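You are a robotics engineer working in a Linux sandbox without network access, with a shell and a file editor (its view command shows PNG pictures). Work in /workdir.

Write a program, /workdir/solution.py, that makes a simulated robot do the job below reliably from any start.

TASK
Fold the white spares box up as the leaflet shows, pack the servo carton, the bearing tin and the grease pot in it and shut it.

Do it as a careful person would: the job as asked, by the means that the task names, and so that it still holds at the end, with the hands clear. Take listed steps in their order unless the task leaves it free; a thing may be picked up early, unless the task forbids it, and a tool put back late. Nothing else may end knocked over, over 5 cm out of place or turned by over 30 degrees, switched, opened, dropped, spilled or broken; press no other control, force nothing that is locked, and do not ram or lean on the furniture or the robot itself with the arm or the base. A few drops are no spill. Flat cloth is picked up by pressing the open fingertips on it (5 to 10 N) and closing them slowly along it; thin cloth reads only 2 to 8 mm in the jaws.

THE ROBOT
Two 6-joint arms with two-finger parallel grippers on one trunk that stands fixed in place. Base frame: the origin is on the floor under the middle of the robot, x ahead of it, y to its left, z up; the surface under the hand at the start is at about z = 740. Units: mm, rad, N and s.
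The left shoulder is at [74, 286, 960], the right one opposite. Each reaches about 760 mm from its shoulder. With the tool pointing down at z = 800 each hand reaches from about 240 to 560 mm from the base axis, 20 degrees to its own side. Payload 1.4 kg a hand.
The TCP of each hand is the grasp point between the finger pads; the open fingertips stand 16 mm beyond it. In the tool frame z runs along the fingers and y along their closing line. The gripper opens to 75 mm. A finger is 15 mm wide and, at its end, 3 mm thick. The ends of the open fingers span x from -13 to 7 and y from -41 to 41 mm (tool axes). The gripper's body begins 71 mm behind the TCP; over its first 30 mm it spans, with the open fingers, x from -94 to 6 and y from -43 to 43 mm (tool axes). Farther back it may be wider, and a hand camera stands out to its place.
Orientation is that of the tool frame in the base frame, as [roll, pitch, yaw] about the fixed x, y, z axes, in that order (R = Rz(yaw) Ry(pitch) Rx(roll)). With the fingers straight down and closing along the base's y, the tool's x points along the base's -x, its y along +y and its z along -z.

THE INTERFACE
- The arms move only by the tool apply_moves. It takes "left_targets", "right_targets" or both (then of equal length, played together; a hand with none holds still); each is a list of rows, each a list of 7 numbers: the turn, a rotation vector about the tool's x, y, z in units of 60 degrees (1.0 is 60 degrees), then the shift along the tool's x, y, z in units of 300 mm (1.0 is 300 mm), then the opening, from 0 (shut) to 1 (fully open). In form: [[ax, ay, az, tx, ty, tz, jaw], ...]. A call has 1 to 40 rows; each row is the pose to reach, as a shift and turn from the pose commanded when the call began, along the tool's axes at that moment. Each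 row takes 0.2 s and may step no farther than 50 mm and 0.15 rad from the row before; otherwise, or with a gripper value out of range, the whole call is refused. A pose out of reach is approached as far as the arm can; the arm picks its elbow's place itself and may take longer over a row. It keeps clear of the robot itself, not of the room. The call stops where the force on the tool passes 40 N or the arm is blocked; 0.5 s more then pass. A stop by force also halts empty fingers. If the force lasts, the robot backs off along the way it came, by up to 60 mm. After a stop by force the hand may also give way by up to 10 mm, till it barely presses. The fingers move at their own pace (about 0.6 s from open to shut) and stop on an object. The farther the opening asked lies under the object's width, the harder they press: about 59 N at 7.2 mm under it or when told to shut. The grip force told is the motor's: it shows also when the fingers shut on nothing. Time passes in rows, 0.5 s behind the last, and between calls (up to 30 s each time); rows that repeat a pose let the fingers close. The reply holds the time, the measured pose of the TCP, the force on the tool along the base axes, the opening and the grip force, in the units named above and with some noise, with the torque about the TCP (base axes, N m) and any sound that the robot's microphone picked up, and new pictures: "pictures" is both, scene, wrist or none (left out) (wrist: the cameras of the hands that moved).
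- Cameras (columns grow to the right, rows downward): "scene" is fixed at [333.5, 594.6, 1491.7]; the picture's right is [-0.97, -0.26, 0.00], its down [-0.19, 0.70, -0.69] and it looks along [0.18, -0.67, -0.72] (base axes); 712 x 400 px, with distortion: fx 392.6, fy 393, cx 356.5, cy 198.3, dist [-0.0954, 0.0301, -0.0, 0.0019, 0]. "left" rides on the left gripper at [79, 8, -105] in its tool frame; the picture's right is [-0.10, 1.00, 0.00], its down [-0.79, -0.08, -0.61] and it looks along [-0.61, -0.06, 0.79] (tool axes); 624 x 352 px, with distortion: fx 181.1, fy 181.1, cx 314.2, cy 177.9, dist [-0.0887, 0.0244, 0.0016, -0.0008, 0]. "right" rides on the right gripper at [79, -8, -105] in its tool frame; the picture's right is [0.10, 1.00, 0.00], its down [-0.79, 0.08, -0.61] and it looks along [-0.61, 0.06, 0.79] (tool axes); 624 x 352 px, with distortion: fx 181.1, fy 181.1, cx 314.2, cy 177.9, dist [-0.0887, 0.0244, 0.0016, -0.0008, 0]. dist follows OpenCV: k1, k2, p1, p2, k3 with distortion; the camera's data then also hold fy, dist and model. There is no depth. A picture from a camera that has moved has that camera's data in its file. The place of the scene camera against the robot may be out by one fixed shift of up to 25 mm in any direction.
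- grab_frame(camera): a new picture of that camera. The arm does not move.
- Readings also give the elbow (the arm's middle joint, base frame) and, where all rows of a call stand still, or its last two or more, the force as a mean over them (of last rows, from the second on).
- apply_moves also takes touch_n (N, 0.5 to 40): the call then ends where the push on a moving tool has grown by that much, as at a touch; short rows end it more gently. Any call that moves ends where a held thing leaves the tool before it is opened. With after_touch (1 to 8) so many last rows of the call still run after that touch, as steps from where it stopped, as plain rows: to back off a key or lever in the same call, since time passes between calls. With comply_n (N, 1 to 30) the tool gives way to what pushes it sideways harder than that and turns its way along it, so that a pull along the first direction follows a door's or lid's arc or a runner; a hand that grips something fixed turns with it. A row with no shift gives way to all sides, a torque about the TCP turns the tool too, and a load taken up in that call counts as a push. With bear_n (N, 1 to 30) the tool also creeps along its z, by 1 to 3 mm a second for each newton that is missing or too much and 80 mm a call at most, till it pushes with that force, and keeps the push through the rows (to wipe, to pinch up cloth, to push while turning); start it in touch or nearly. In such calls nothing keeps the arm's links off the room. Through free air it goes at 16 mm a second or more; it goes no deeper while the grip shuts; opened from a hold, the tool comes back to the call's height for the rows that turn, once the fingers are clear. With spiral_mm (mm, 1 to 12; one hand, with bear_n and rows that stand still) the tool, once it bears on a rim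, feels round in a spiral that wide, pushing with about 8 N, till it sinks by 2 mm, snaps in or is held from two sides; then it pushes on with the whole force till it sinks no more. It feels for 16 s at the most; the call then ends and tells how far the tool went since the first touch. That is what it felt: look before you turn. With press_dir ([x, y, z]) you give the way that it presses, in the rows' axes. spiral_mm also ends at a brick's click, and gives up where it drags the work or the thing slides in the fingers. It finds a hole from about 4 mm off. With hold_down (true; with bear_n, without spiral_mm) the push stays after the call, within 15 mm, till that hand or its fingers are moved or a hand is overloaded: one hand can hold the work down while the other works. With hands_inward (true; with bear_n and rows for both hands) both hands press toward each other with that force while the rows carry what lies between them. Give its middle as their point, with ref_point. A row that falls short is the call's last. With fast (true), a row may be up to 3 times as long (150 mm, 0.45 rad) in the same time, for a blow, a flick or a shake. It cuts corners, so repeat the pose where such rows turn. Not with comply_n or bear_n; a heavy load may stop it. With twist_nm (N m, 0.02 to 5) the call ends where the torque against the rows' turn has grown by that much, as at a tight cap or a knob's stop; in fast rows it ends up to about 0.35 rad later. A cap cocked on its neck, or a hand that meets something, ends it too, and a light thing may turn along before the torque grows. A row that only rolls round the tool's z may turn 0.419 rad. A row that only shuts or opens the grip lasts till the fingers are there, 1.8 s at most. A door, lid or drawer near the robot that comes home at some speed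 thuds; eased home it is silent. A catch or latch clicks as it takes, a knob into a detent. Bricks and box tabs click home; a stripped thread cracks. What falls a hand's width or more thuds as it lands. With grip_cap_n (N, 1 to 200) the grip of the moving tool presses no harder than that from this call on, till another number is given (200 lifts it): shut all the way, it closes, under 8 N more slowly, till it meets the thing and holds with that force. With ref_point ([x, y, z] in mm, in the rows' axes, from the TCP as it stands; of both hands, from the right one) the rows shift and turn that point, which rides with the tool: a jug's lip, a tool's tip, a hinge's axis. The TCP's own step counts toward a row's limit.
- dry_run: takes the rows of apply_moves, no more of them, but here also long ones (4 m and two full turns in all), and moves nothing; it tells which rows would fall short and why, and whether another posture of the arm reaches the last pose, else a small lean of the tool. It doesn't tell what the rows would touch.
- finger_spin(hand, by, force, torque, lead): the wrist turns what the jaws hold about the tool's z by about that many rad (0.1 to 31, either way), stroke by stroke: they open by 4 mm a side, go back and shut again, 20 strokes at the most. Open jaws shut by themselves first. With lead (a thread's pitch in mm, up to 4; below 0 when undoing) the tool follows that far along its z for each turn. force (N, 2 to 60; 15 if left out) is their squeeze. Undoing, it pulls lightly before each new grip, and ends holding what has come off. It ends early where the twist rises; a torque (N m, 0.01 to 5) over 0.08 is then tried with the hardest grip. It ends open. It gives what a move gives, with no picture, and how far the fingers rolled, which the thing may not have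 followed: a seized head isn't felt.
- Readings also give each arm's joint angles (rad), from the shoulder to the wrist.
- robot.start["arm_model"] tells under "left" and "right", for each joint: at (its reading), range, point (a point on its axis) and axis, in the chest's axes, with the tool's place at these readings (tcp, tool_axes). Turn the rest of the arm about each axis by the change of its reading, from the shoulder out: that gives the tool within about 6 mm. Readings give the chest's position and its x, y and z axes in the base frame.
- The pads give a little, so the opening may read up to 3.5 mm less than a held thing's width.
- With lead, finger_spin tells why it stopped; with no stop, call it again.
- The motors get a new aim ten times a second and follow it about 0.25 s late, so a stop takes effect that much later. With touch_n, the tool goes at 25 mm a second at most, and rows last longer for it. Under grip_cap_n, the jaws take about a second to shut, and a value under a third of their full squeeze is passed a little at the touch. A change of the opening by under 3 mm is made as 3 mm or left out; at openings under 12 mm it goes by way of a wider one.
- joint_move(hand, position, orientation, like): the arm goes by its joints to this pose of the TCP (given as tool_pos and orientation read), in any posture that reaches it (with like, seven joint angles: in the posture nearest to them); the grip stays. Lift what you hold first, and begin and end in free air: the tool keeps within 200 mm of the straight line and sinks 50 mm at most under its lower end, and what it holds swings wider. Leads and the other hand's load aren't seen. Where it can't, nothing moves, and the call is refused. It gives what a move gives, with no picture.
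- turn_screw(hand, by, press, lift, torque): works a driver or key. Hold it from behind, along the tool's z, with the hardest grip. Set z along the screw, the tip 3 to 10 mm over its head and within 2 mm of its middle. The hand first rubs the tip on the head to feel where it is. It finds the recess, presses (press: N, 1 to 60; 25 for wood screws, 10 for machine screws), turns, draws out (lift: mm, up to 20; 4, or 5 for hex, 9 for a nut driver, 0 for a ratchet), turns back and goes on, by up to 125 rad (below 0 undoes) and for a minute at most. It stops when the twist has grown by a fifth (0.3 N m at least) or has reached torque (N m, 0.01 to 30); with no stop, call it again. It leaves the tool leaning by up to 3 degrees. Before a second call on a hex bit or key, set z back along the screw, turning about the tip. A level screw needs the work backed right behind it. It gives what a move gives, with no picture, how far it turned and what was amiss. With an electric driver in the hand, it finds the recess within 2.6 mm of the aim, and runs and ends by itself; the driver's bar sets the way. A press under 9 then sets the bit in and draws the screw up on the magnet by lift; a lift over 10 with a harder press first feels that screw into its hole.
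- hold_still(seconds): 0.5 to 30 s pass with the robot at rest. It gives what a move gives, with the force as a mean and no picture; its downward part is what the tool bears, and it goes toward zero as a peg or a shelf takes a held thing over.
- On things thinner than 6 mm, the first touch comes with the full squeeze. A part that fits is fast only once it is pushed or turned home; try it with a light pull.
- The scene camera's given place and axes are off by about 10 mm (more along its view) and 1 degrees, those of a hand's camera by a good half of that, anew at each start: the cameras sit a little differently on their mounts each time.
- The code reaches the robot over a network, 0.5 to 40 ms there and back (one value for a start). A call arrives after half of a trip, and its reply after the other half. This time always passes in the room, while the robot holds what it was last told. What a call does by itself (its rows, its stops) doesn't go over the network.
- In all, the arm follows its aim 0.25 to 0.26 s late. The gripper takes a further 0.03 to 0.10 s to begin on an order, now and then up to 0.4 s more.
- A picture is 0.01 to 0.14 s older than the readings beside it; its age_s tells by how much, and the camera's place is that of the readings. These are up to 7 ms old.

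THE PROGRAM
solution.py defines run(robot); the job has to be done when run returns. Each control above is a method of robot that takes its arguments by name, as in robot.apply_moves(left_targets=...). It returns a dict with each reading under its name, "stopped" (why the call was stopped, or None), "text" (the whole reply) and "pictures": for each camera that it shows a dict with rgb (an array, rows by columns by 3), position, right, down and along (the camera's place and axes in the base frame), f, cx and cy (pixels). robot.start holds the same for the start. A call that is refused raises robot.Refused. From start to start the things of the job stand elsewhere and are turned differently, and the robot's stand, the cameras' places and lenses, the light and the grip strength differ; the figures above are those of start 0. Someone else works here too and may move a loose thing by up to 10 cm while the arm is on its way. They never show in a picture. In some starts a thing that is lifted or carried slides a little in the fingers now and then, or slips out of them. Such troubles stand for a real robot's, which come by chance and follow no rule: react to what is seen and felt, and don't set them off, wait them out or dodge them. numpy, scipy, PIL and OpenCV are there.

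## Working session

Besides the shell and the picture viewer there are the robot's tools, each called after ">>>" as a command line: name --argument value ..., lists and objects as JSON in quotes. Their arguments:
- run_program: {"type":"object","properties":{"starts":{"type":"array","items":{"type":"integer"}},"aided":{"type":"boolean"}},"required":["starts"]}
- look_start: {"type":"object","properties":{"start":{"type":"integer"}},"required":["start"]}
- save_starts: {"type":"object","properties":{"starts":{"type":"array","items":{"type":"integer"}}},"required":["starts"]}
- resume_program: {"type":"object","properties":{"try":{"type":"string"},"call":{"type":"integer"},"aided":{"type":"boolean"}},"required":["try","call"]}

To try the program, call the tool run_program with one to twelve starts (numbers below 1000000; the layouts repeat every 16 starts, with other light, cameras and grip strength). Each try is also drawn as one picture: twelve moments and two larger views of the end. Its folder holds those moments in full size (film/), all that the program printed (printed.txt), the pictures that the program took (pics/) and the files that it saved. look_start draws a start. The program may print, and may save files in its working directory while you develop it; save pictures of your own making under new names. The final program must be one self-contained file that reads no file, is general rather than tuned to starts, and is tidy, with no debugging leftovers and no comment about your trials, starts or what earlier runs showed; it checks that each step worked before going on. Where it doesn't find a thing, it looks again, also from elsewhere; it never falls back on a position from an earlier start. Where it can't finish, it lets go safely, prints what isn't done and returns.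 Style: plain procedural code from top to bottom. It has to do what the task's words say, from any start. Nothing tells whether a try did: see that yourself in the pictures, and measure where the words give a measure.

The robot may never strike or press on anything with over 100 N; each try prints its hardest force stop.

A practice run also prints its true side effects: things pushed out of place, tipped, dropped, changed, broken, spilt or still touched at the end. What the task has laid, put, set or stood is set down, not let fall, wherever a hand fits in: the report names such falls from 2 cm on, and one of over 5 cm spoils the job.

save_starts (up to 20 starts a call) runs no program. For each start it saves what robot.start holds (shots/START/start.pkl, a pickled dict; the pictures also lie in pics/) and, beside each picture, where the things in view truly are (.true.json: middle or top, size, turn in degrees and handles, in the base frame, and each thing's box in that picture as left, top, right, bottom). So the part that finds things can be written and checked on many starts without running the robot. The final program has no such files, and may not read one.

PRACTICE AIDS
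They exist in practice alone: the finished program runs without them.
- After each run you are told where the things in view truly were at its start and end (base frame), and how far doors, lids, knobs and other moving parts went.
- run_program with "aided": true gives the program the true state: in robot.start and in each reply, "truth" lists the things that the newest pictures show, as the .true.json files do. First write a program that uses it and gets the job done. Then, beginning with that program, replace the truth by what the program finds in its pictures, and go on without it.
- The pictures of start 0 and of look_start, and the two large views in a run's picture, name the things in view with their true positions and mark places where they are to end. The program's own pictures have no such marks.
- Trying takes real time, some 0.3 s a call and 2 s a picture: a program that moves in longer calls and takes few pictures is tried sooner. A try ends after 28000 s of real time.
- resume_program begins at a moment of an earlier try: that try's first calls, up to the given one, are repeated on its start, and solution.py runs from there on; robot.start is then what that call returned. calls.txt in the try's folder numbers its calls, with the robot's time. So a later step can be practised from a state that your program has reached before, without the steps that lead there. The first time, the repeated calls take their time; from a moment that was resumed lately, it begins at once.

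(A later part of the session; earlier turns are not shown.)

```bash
        bend_over(hand, other, name, crease, way, 50.5, heading, (-8 * side, -12 * side), 240, 152)


def fold_ear(hand, side, end):
    """Start an ear with a twist between the fingers, which spares its wall, and push it round."""
    name, wall = panel("back ear" if end > 0 else "front ear", side), panel("side", side)
    hinge, angle = 91.5 + 42 / np.tan(np.radians(fold(wall))), fold(name)
    first = -85 if side < 0 and end < 0 else -90 * end
    pad = side * np.sign(tool_axes(first)[0, 1])

    def pose(degrees, force=0.0, jaw=36, lever=47, z=33, pad=pad):
        c, s = way2(degrees)
        return at((hinge - lever * s) * side, (70.7 + lever * c) * end, z, first + side * end * min(1.25 * degrees, 65),
                  (0, -8 * end), jaw, (-force * side * c, -force * end * s, 0), pad)

    expect(name, 75, 35)
    expect(wall, fold(wall), 7)
    if angle < 40:
        travel({hand: [pose(angle, 0, 54, 38, 85, 0)]})
        move({hand: [pose(angle, 0, 54, 38, pad=0)]})
        move({hand: [pose(angle, 0, 9, 38, pad=0)] * 3 + [pose(a, 0, 9, 38, pad=0) for a in np.linspace(angle, 52, 4)]}, step=12, rest=1)
        tsay("  twisted")  #D
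        move({hand: [pose(56, 1.2, 9, 40), pose(62, 1.2, 22, 43), pose(68, 1.2)]}, step=6)
    else:
        travel({hand: [pose(angle - 20, z=85)]})
        move({hand: [pose(angle - 20), pose(68, 1.2)]}, step=15)
    angle, effort = 68, 1.2
    for _ in range(10):
        aim = min(angle + 24, 130)
        move({hand: [pose(aim, effort)]}, step=10, rest=1)
        x, y, _ = fingers(hand, pad)
        angle = np.degrees(np.arctan2(hinge - x * side, y * end - 70.7)) % 360
        tsay("    aim %.0f got %.0f effort %.1f" % (aim, angle, effort))  #D
        if angle > 125:
            break
        effort = np.clip(effort + 0.064 * (aim - angle), 0, 3)
    move({hand: [pose(120), pose(95), pose(65), pose(65, z=85)]})


def ear_angles(end):
    return [fold(panel("back ear" if end > 0 else "front ear", side)) for side in (-1, 1)]


def fold_ears(end):
    hand, other = S["hands"][::end]
    hold(other, -12, -45 * end, 0, (0, 28 * end))
    for side, angle in zip((-1, 1), ear_angles(end)):
        if angle < 62:
            fold_ear(hand, side, end)
    travel({hand: [viewpoint(hand)]})
    lift_off(other)


def front_chain(front, top, inner, length):
    """Where (y, z) a point of the inner wall lies for these folds."""
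    return vec(-74.1, 1.5) + vec(-1, 1) * (50.9 * way2(front) + 7 * way2(front + top) + length * way2(front + top + inner))


def curl():
    return fold("top") + fold("inner")


def raise_front():
    """Lift the free edge of the front, get under it, and swing the front wall up against the ears."""
    other, hand = S["hands"]
    y, z = front_chain(fold("front"), fold("top"), fold("inner"), 48.5)
    if z < 13:
        expect("top", 15, 15)
        expect("inner", 5, 6)
        return nip(hand, (-6, -125), (0, -1), 55.5, 0, (0, 0))

    def lifted(degrees):
        (c, s), lean = way2(degrees), np.interp(degrees, (20, 65), (28, 14))
        y, z = vec(-74.1 - 104 * c, 104 * s) + 18 * way2(lean - 90) - 2 * way2(lean)
        return at(-6, y, max(z, 3), 0, (0, lean), 0, (0, 3.7, 2 * c))

    hold(other, -14, 25, 0, (0, -25))
    for name, degrees, spread in (("front", 51, 25), ("top", 34, 15), ("inner", 18, 7)):
        expect(name, degrees, spread)
    first = np.degrees(np.arctan2(z, -74.1 - y))
    travel({hand: [at(-6, y - 30, max(z + 20, 70), 0, (0, 28))]})
    move({hand: [at(-6, y - 22, max(z - 22, 3), 0, (0, 28)), at(-6, y + 2, max(z - 22, 3), 0, (0, 28), 0, (0, 1, 0))]}, step=12)
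    steer(hand, [lifted(a) for a in (22, 35, 50, 65, 82, 97) if a > first], 7, 2)
    move({hand: [at(-6, y, z, 0, (0, 14)) for y, z in ((-80, 88), (-125, 85), (-135, 125))]}, step=15)
    lift_off(other)
    for side in (-1, 1):
        for name in (panel("side", side), panel("front ear", side)):
            expect(name, fold(name), 6)


def rolled():
    return fold("front") > 78 and curl() > 160


def roll_front():
    """Bend the inner wall over the ears and down, and squeeze it to the front wall so that its tabs find their slots."""
    other, hand = S["hands"]
    wall, bend = fold("front"), curl()

    def pose(wall, bend, forward, down, lean, jaw=None, off=0):
        y, z = front_chain(wall, 0.55 * bend, 0.45 * bend, 38) - (1.5 + off) * way2(90 - wall - bend)
        jaw = min(JAW, (y + 77) / way2(lean)[0]) if jaw is None else jaw
        return at(-6, y, z, 0, (0, lean), jaw, (0, forward, -down), 1)

    def pinch(z, jaw, down):
        return at(-6, -76 + max(jaw, 6) / 2, z, 0, (0, 0), jaw, (0, 0, -down))

    hold(other, -14, 25, 0, (0, -25))
    first = pose(wall, bend, 0, 0, 25, 0, 15)
    for name, degrees, spread in (("front", 90, 6), ("top", 80, 6), ("inner", 99, 6)):
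        expect(name, degrees, spread)
    S["rolling"] = True
    travel({hand: [raised(first, 130)]})
    move({hand: [first]})
    steer(hand, [pose(62, max(bend, 56), 0.7, 0.5, 22, 0), pose(76, max(bend, 64), 1, 1.5, 20, 40),
                 pose(82, max(bend, 78), 0, 3.5, 20, 72)], 4, 2)
    steer(hand, [pose(80, max(bend, 90), -2.5, 5.5, 20, 75), pose(81, max(bend, 105), -2, 6, 20, 72)], 3.5)
    steer(hand, [pose(84, 122, -2, 6, 15, 56), pose(87, 137, -2, 4.5, 10, 42), pose(89, 150, -1, 2.5, 5)], 4, 1)
    for z, jaw, down in ((15, 21, 2), (10, 15, 1), (9, 9.5, 0), (9, 9.5, 20), (9, 13, 10), (9, 25, 0)):
        move({hand: [pinch(z, jaw, down)]}, step=6, rest=2)
        tsay("  %s j%.1f g%.0f" % (ints(fingers(hand)), opening(hand), S["reply"][hand + "_grip_force"]))  #D
    lift_off(hand, other, height=75)
    press_tabs()
    for side in (-1, 1):
        expect(panel("side", side), 89, 3)
        expect(panel("front ear", side), 90, 1)


def press_tabs():
    """Press on the rolled wall till its tabs click home."""
    hand = S["hands"][1]
    travel({hand: [at(-6, -71, 72, 0)]})
    for down in (5, 16, 25):
        move({hand: [at(-6, -71, 56, 0, (0, 0), 0, (0, 0, -down))]}, step=6, rest=2)
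        tsay("  %s" % ints(fingers(hand)))  #D
    S["presses"] += 1
    lift_off(hand)


def pinch_front(x, down=0.0):
    """Take the rolled front wall between the fingers."""
    hand = S["hands"][1]
    travel({hand: [at(x, -70.6, 85, 0, (0, 0), 45)]})
    move({hand: [at(x, -70.6, 22, 0, (0, 0), 45)]})
    move({hand: [at(x, -70.6, 22, 0, (0, 0), 5)]}, rest=4)
    if not 5.5 < opening(hand) < 16:
        raise Trouble("the fingers did not get the front wall")
    if down:
        move({hand: [at(x, -70.6, 21, 0, (0, 0), 5, (0, 0, -down))]})


def press_ears():
    """Bend the back ears right round to their walls, so that they stay clear of the back crease."""
    hand, other = S["hands"]
    pinch_front(0, 10)
    for side, angle in zip((-1, 1), ear_angles(1)):
        def pose(degrees, force=0.0, z=30):
            c, s = way2(degrees)
            return at((91.5 - 43 * s) * side, 70.7 + 43 * c, z, -90, (6 * side, -33), 0, (-force * side * c, -force * s, 0))

        if angle < 90:
            expect(panel("back ear", side), 95, 15)
            travel({hand: [pose(angle - 35, z=85)]})
            move({hand: [pose(angle - 35), pose(70, 0.3), pose(100, 1), pose(125, 1.6), pose(150, 2.2), pose(168, 3.5)]}, step=10, rest=20)
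            tsay("  pressed %s" % ints(fingers(hand)))  #D
            move({hand: [pose(150), pose(120), pose(95), pose(70), pose(65, z=85)]}, step=15)
    travel({hand: [viewpoint(hand)]})
    let_go(other)


def slide_box(goal, x):
    """Slide and turn the box by its front wall."""
    hand, start, change = S["hands"][1], S["x"][PLACE], way_to(goal)
    pinch_front(x)
    loosen_box(12, 5)
    move({hand: [at(x, -70.6, 23, 0, (0, 0), 5, frame=plan_frame(start + f * change)) for f in np.linspace(0, 1, 5)]}, step=15, rest=1)
    S["x"][PLACE] = start + change
    let_go(hand)
E
cat > f_lid.py <<'E'


# ------------------------------------------------------------------- the lid

def lid_frame(back, lid):
    """Origin on the lid's crease; axes across the lid, along it and out of its inner face."""
    return vec(0, *(vec(74.1, 1.5) + 51 * way2(back))), about("x", back + lid)


def lid_slope():
    return fold("back") + fold("lid")


def raise_lid(end):
    """Tip the box to get a finger under its lid, and swing the lid and the back wall up."""
    hand, other = S["hands"]
    origin, axes = plan_frame()
    foot, first = vec(0, -75.6, 0), lid_slope()

    def grip(tilt, down=0.0):
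        turn = about("x", tilt)
        return at(0, -70.6, 21, 0, (0, 0), 5, (0, 0, -down), frame=(origin + axes @ (foot - turn @ foot), axes @ turn))

    def pose(y, z, forward=0.0, up=0.0):
        return at(0, y, z, 0, (0, -45), 0, (0, -forward, up))

    def pushing(degrees, force):
        (c, s), back = way2(degrees), min(degrees, 92)
        y, z = vec(74.1, 1.5) + 51 * way2(back) + 112 * way2(degrees) + 3 * vec(s, -c)
        return pose(y, z - 0.6 * max(45 - degrees, 0), force * s, force * c)

    pinch_front(0)
    travel({hand: [pose(335, 90)]})
    if first < 8:
        move({other: [grip(10)], hand: [pose(325, 10)]}, step=10)
    move({hand: [pose(325, 8), pose(250, 8)]}, step=15)
    tsay("  tilted")  #D
    move({other: [grip(0, 5)], hand: [pose(243, 18, 0, 0.6)]}, step=10)
    expect("back", 48, 20)
    expect("lid", 0.6 * max(end - 104, 0), 10)
    move({hand: [pushing(a, 1.7) for a in (25, 45, 60, 75)]}, step=20)
    steer(hand, [pushing(a, 2 if a < 95 else 2.7) for a in np.arange(end, 84, -12)[::-1]], 5, 2)
    move({hand: [pushing(a, 0) for a in (100, 85, 70, 55)] + [pose(235, 120), pose(270, 165), pose(265, 225)]}, step=20)
    tsay("  let go")  #D
    S["stage"] = "open"
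    let_go(other)


def flatten_lid():
    """Lay the lid on the table again, to work on its flap."""
    hand, other = S["hands"]

    def pose(degrees, force=0.0):
        c, s = way2(degrees)
        return at(0, 74 + 120 * c, 3 + 120 * s, 0, (0, -10), 0, (0, force * s, -force * c))

    first = max(fold("back") + 15, 30)
    pinch_front(0, 5)
    expect("back", 4, 12)
    travel({hand: [raised(pose(first), 215)]})
    move({hand: [pose(first)]})
    move({hand: [pose(a, force) for a, force in ((45, 0.5), (30, 1), (15, 2), (0, 4)) if a < first]}, step=12, rest=15)
    move({hand: [pose(15, 1), pose(30), pose(45), pose(62)]}, step=12)
    S["stage"] = "lid"
    let_go(other)


def fold_flap():
    hand, other = S["hands"]
    if fold("flap") < 15:
        expect("flap", 19, 15)
        nip(hand, (0, 262.6), (0, 1), 43.4, 0, (0, 0))
    else:
        hold(other, 0, 175, 0, (5, 28))
        bend_over(hand, other, "flap", (0, 262.6), (0, 1), 43.4, 0, (0, -10), 275, 170, 4)
    expect("back", fold("back"), 3)


def turn_box():
    park(S["hands"][0])
    slide_box(S["shut place"], 50)
    S["stage"] = "turned"
    expect("back", fold("back"), 7)
    expect("lid", fold("lid"), 5)


def on_wing(side, back, lid, wing, jaw, away=0.0, force=(0, 0, 0)):
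    """Fingers astride a wing, from the flap's end."""
    origin, axes = lid_frame(back, lid)
    out, along, (c, s) = vec(side * way2(wing)[0], 0, way2(wing)[1]), vec(0, 1, 0), way2(-1.5)
    up, across = c * along - s * out, c * out + s * along
    tip = vec(87.2 * side, 106, 0) + 34 * out + away * up
    return placed(origin + axes @ tip, axes @ np.array([across, np.cross(-up, across), -up]).T, jaw, force)


def wings_in():
    return lid_slope() > 126 and min(fold("wing-"), fold("wing+")) > 75


def tuck_wings():
    """Take a wing in each hand, turn them in together, and carry the lid down till they are between the side walls."""
    hand, other = S["hands"]
    wing = {side: fold(panel("wing", side)) for side in (-1, 1)}
    sides, rest = {hand: -1, other: 1}, vec(fold("back"), fold("lid"))
    taken = rest + max(108 - rest.sum(), 0) * vec(0.8, 0.2)

    def hook(share, gap, up=0.0, pull=0.0):
        (origin, axes), (c, s) = lid_frame(*rest + share * (taken - rest)), way2(wing[-1])
        x, y, z = origin + axes @ vec(-87.2 - 35 * c, 120, 35 * s)
        return at(x - gap * s, y + gap * c, z - 14 + up, wing[-1], (0, 0), 60, (0, -pull, 0), 1)

    def both(folds, turned, jaw=0.0, away=0.0, force=(0, 0, 0)):
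        return {h: [on_wing(side, *folds, wing[side] + f * (90 - wing[side]), jaw, away, force) for f in turned]
                for h, side in sides.items()}

    def grasp(hand):
        move({hand: [on_wing(sides[hand], *taken, wing[sides[hand]], 0, 0, (0, -1.5 * (sides[hand] < 0), 0))]}, step=8, rest=4, grip_cap_n=40)
        tsay("  pinched j%.1f %s" % (opening(hand), ints((hand_pose(hand)[0] - aimed_pose(hand)[0]) @ plan_frame()[1])))  #D
        if not 0.8 < opening(hand) < 8:
            raise Trouble("the fingers did not get a wing")

    pinch_front(50, 5)
    for name, spread in (("back", 20), ("lid", 20), ("wing-", 35), ("wing+", 35)):
        expect(name, fold(name), spread)
    travel({hand: [hook(0, 14, 50)]})
    move({hand: [hook(0, 14), hook(0.35, 2, 0, 0.7), hook(0.7, 2, 0, 1.5)]}, step=12, rest=1)
    tsay("  hooked")  #D
    tip, tool, _, force = on_wing(-1, *taken, wing[-1], 0, 0, (0, -1.5, 0))
    move({hand: [(tip + 7 * unit(force), tool, 18, force)]}, step=8)
    grasp(hand)
    move({hand: [on_wing(-1, *taken, wing[-1], 0, 0, (0, -0.5, -2))]})
    let_go(other)
    travel({other: [at(130, -70, 150, 0, (0, 0), 40), on_wing(1, *taken, wing[1], 55, 50)]})
    move({other: [on_wing(1, *taken, wing[1], 55)]}, step=15)
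    grasp(other)
    move(both(taken, (0, 1 / 3, 2 / 3, 1), force=(0, -0.3, -1)), step=10, rest=1)
    tsay("  twisted")  #D
    for folds in ((90, max(taken[1], 26)), (92, max(taken[1], 36)), (93, max(taken[1], 43)), (92, 50), (91, 54)):
        move(both(folds, (1,), force=(0, -0.7, -1.5)), step=8, rest=1)
        tsay("  %d,%d %s" % (*folds, " ".join("%s j%.1f" % (ints((hand_pose(h)[0] - aimed_pose(h)[0]) @ plan_frame()[1]), opening(h)) for h in S["hands"])))  #D
    move(both((91, 54), (1,), 14), rest=2, grip_cap_n=200)
    move({h: [on_wing(side, 91, 54, 90, 14, 22), raised(on_wing(side, 84, 45, 90, 14, 45), 185)] for h, side in sides.items()}, step=12)
    for name, degrees in (("back", 90), ("lid", 52), ("wing-", 88), ("wing+", 88)):
        expect(name, degrees, 0)


def push_lid():
    """Cradle the corner of lid and flap between the fingers and push it down into the box."""
    hand, other = S["hands"]

    def cradle(total, down=0.0, out=0.0, width=26):
        elevation = np.interp(total, (145, 165, 180), (104, 112, 100))
        corner = vec(74.1, 52.5) + 137.5 * way2(total) + 2 * way2(total - 45)
        q, p = width * way2(total - elevation)
        y, z = corner + (q * way2(total + 90) - p * way2(total)) / 2 + out * way2(elevation)
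        return at(0, y, z, 0, (0, elevation - 90), width, (0, 0.8 * (152 < total < 168), -down))

    park(other)
    total = lid_slope()
    expect("lid", 87, 15)
    expect("back", 90, 2)
    if total < 170:
        travel({hand: [cradle(total, out=45, width=40)]})
        move({hand: [cradle(total, out=8, width=36), cradle(total, 2)]}, step=10, rest=1)
        for slope, down in ((150, 4), (157, 4), (165, 5), (172, 6), (178, 7)):
            if slope > total:
                move({hand: [cradle(slope, down)]}, step=8, rest=1)
                tsay("  %d %s" % (slope, ints((hand_pose(hand)[0] - aimed_pose(hand)[0]) @ plan_frame()[1])))  #D
        lift_off(hand, height=95)
    travel({hand: [at(0, -42, 95, 0, (0, 8))]})
    move({hand: [at(0, -42, 62, 0, (0, 8)), at(0, -42, 52, 0, (0, 8), 0, (0, 0, -10))]}, step=10, rest=10)
    tsay("  pressed %s" % ints(fingers(hand)))  #D
    lift_off(hand, height=120)


def shut_box():
    if not wings_in():
        return tuck_wings() if lies_at(S["shut place"], 22, 10) else turn_box()
    push_lid()


# -------------------------------------------------------------------- the job

def get_ready(robot):
    begin(robot)
    S["tag"] = "find"  #D
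    find_blank(robot)
    meet_blank()
    survey([(30, 20, 80, 40, 0)])
    gauge()  #D
    S["tag"] = "clear"  #D
    clear_table()
    S["tag"] = "drag"  #D
    meet_blank()
    settle_blank()
    gauge()  #D
    observe()
    checkpoint("ready")  #D


def fold_body():
    for side in (1, -1):
        persist("fold up side wall %d" % side, lambda: fold(panel("side", side)) > 70, fold_side, side, tries=7)
    for end in (1, -1):
        persist("fold in the ears %d" % end, lambda: min(ear_angles(end)) >= 62, fold_ears, end)
    persist("raise the front", lambda: fold("front") > 38, raise_front, tries=7)
    persist("roll the front over", rolled, roll_front)
    persist("lock the tabs", lambda: S["clicks"] > 1 or S["presses"] > 2, press_tabs)
    persist("press the back ears in", lambda: min(ear_angles(1)) > 88, press_ears)


def fold_lid():
    S["stage"] = "lid"
    persist("slide the box over", lambda: lies_at(S["lid place"], 20, 6), slide_box, S["lid place"], 0)
    persist("raise the back wall", lambda: fold("back") > 32, raise_lid, 100)
    persist("lay the lid down", lambda: fold("back") < 12, flatten_lid)
    persist("fold the flap", lambda: fold("flap") > 88, fold_flap, tries=7)
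    persist("raise the lid", lambda: fold("back") > 32, raise_lid, 120)


def pack_and_shut():
    persist("turn the box", lambda: lies_at(S["shut place"], 14, 6), turn_box)
    persist("pack the parts", lambda: all(map(inside, PARTS)), pack)
    persist("shut the lid", lambda: wings_in() and lid_slope() > 174, shut_box, tries=8)
    park(*HANDS)
E
python - <<'E'
s=open('a_core.py').read()
s=s.replace("white={}, clicks=0)","white={},\n             parts={}, clicks=0, presses=0)")
s=s.replace('''+ [40, 40, 0.2, 0.001, 0.001, 0.1]''','''+ [40, 40, 0.2, 0.001, 0.001, 3]''')
open('a_core.py','w').write(s)
E
cat > z_dbg.py <<'E'


# ---- development only
import pickle, copy, time
np.set_printoptions(suppress=True)
LOG=[]; OUT=[]; SEEN={}; CK={}; TRUE={}; THINGS={}
FIX=True
def ints(v): return ','.join('%d'%round(float(a)) for a in v)
def note(kind,reply,shot=None,x=None):
    e={'kind':kind,'tag':S.get('tag'),'x':(S['x'] if x is None else x).copy(),'aim':dict(S['aim']),'stage':S.get('stage')}
    if reply is not None:
        e['reply']={k:v for k,v in reply.items() if k not in('pictures','text')}
        for t in reply.get('truth',[]):
            THINGS[t['name']]=t
            if 'now' in t and t['name'][17:] in NAMES: TRUE[NAMES[t['name'][17:]]]=t['now']
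        for k,v in reply.items():
            if (k in('heard','stopped') or 'out of reach' in k) and v: say('!!',k[:12],str(v)[:90])
    if kind=='snap': e['shot']={k:v for k,v in shot.items() if k not in('smooth','level','robot')}; e['cov']=S['cov'].copy()
    LOG.append(e)
def say(*a):
    OUT.append(' '.join(str(np.round(v,1)) if isinstance(v,(np.ndarray,float)) else str(v) for v in a))
def dump():
    pickle.dump({'ck':CK,'log':LOG,'S':{k:v for k,v in S.items() if k not in('robot','reply')}},open('log.pkl','wb'))
    open('out.txt','w').write('\n'.join(OUT)+'\n')
NAMES={'left side':'side-','right side':'side+','left front ear':'front ear-','right front ear':'front ear+','left back ear':'back ear-','right back ear':'back ear+','front wall':'front','wall top':'top','inner wall':'inner','back wall':'back','lid':'lid','lid flap':'flap','left lid wing':'wing-','right lid wing':'wing+'}
def short(k): return k.replace(' ear','E').replace('front','F').replace('back','B').replace('side','S').replace('wing','W').replace('inner','I').replace('top','T')
def tsay(label):
    b=THINGS.get('white spares box'); now={k:round(v) for k,v in TRUE.items()}
    if b: now['box']='%d,%d,%d,%d'%(b['centre'][0],b['centre'][1],b['yaw'],b['tilt'])
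    ch={k:v for k,v in now.items() if (v!=SEEN.get(k) if k=='box' else abs(v-SEEN.get(k,0))>1)}; SEEN.update(ch)
    say(label,'|',' '.join('%s=%s'%(short(k),v) for k,v in sorted(ch.items())))
def tplace(t):
    p=vec(*t['centre'][:2],np.radians(t['yaw']))
    if 'gauge' not in S: return p
    a,b=S['gauge']; d=wrap(b[2]-a[2]); return vec(*(b[:2]+rot(UP*d)[:2,:2]@(p-a)[:2]),p[2]+d)
def gauge():
    if 'white spares box' in THINGS:
        S.pop('gauge',None); S['gauge']=(tplace(THINGS['white spares box']),S['x'][PLACE].copy()); say('gauge',ints(way_to(S['gauge'][1],S['gauge'][0])*(1,1,57.3)),'at',ints(S['gauge'][1]*(1,1,57.3)))
def spotted(name,found):
    if name in THINGS:
        d=found[0]-tplace(THINGS[name]); say('  seen',name,ints(found[0][:2]),'err',ints(d[:2]),'%d'%((np.degrees(d[2])+90)%180-90) if 'cart' in name else '','e%.1f'%found[1])
def judge(found):
    x=found[0]; note('fit',None,x=x); o='OBS t%d %d/%d'%(S['reply'].get('clock',0),found[2],found[3])
    if 'white spares box' in THINGS:
        e=way_to(x[PLACE],tplace(THINGS['white spares box'])); bad={k:np.degrees(x[FOLD+CREASES.index(k)])-v for k,v in TRUE.items()}
        o+=' err '+ints(e*(1,1,57.3))+' '+' '.join('%s%+d'%(short(k),v) for k,v in bad.items() if abs(v)>3.5)
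        wrong=[k for k,v in bad.items() if abs(v)>(22 if k in('top','inner') else 12)]
        if wrong or np.hypot(*e[:2])>12:
            o+=' VIS!'
            if FIX:
                for k,v in TRUE.items(): x[FOLD+CREASES.index(k)]=np.radians(v)
                if np.hypot(*e[:2])>12: x[PLACE]-=e
                found=(x,found[1],1000,1000)
    tsay(o); return found
def mishap(t):
    import traceback; tsay('TROUBLE %s %s'%(str(t)[:110],[(f.name,f.lineno) for f in traceback.extract_tb(t.__traceback__)][1:3]))
    if 'truth' in S['robot'].start:
        for h in HANDS: snap(h)
class Counted:
    def __init__(s,r,n): s.r=r; s.n=n; s.Refused=r.Refused; s.start=r.start
    def __getattr__(s,k):
        f=getattr(s.r,k)
        def g(**kw):
            s.n+=1
            return f(**kw)
        return g
def checkpoint(name):
    if 'RESUME' in globals() and S['robot'].n==N0[0]: return
    CK[name]=(S['robot'].n,copy.deepcopy({k:({a:b for a,b in v.items() if a!='pictures'} if k=='reply' else v) for k,v in S.items() if k!='robot'}),dict(TRUE),dict(THINGS))
    say('CK',name,S['robot'].n); dump()
    if name==globals().get('STOP'): raise KeyboardInterrupt
N0=[0]
def job(robot):
    get_ready(robot); fold_body(); fold_lid(); pack_and_shut()
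def run(robot):
    t0=time.time()
    try:
        if 'RESUME' in globals():
            import base64
            n,st,tr,th=pickle.loads(base64.b64decode(RESUME)); S.update(st); TRUE.update(tr); THINGS.update(th); S['robot']=Counted(robot,n); N0[0]=n
            exec(ENTRY,globals())
        else: job(Counted(robot,0))
        tsay('DONE')
    except KeyboardInterrupt: pass
    except Exception as e:
        import traceback; say('EXC',repr(e)[:150],[(f.name,f.lineno) for f in traceback.extract_tb(e.__traceback__)][1:])
        try: S['tag']='exc'; [snap(c) for c in HANDS+('scene',)]; tsay('at exc')
        except Exception: pass
    say('END wall %d cpu %d clock %d'%(time.time()-t0,time.process_time(),S['reply'].get('clock',0)),' '.join('%s=%d'%(short(k),v) for k,v in sorted(TRUE.items()))); dump()
E
cat > ../mk.sh <<'E'
#!/bin/bash
# dev build; print() of the job is silenced (goes to out.txt by mishap)
cd /workdir; cat src/[a-z]_*.py > solution.py; echo "print=lambda *a:None" >> solution.py; for a in "$@"; do echo "$a" >> solution.py; done; python -m py_compile solution.py
E
../mk.sh; wc -l ../solution.py
```

```text
1875 ../solution.py
```

```bash
cd /workdir; ls; wc -l src/*.py; cat mk.sh; cat o.sh; cat rs.py
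```

```text
__pycache__
dev
mk.sh
o.sh
pics
rs.py
runs
shots
solution.py
src
start0
  390 src/a_core.py
  470 src/b_vision.py
  172 src/c_poses.py
  257 src/d_ready.py
  271 src/e_fold.py
  225 src/f_lid.py
   89 src/z_dbg.py
 1874 total
#!/bin/bash
# dev build; print() of the job is silenced (goes to out.txt by mishap)
cd /workdir; cat src/[a-z]_*.py > solution.py; echo "print=lambda *a:None" >> solution.py; for a in "$@"; do echo "$a" >> solution.py; done; python -m py_compile solution.py
#!/bin/bash
cd /workdir; for d in $(ls -d runs/* | tail -${1:-1}); do echo "== $d"; tail -n ${2:-200} $d/out.txt; done
#!/usr/bin/env python3
# rs.py RUN[_startN] CKNAME ENTRY : append the checkpoint to solution.py; prints try and call for resume_program
import sys,glob,pickle,base64,os
d=[x for x in sorted(glob.glob('/workdir/runs/*')) if os.path.basename(x).lstrip('0')==sys.argv[1] or os.path.basename(x).lstrip('0').split('_')[0]==sys.argv[1]][0]
ck=pickle.load(open(d+'/log.pkl','rb'))['ck'][sys.argv[2]]
open('/workdir/solution.py','a').write('\nRESUME=%r\nENTRY=%r\n'%(base64.b64encode(pickle.dumps(ck)),sys.argv[3]))
print('try',os.path.basename(d),'call',ck[0])
```

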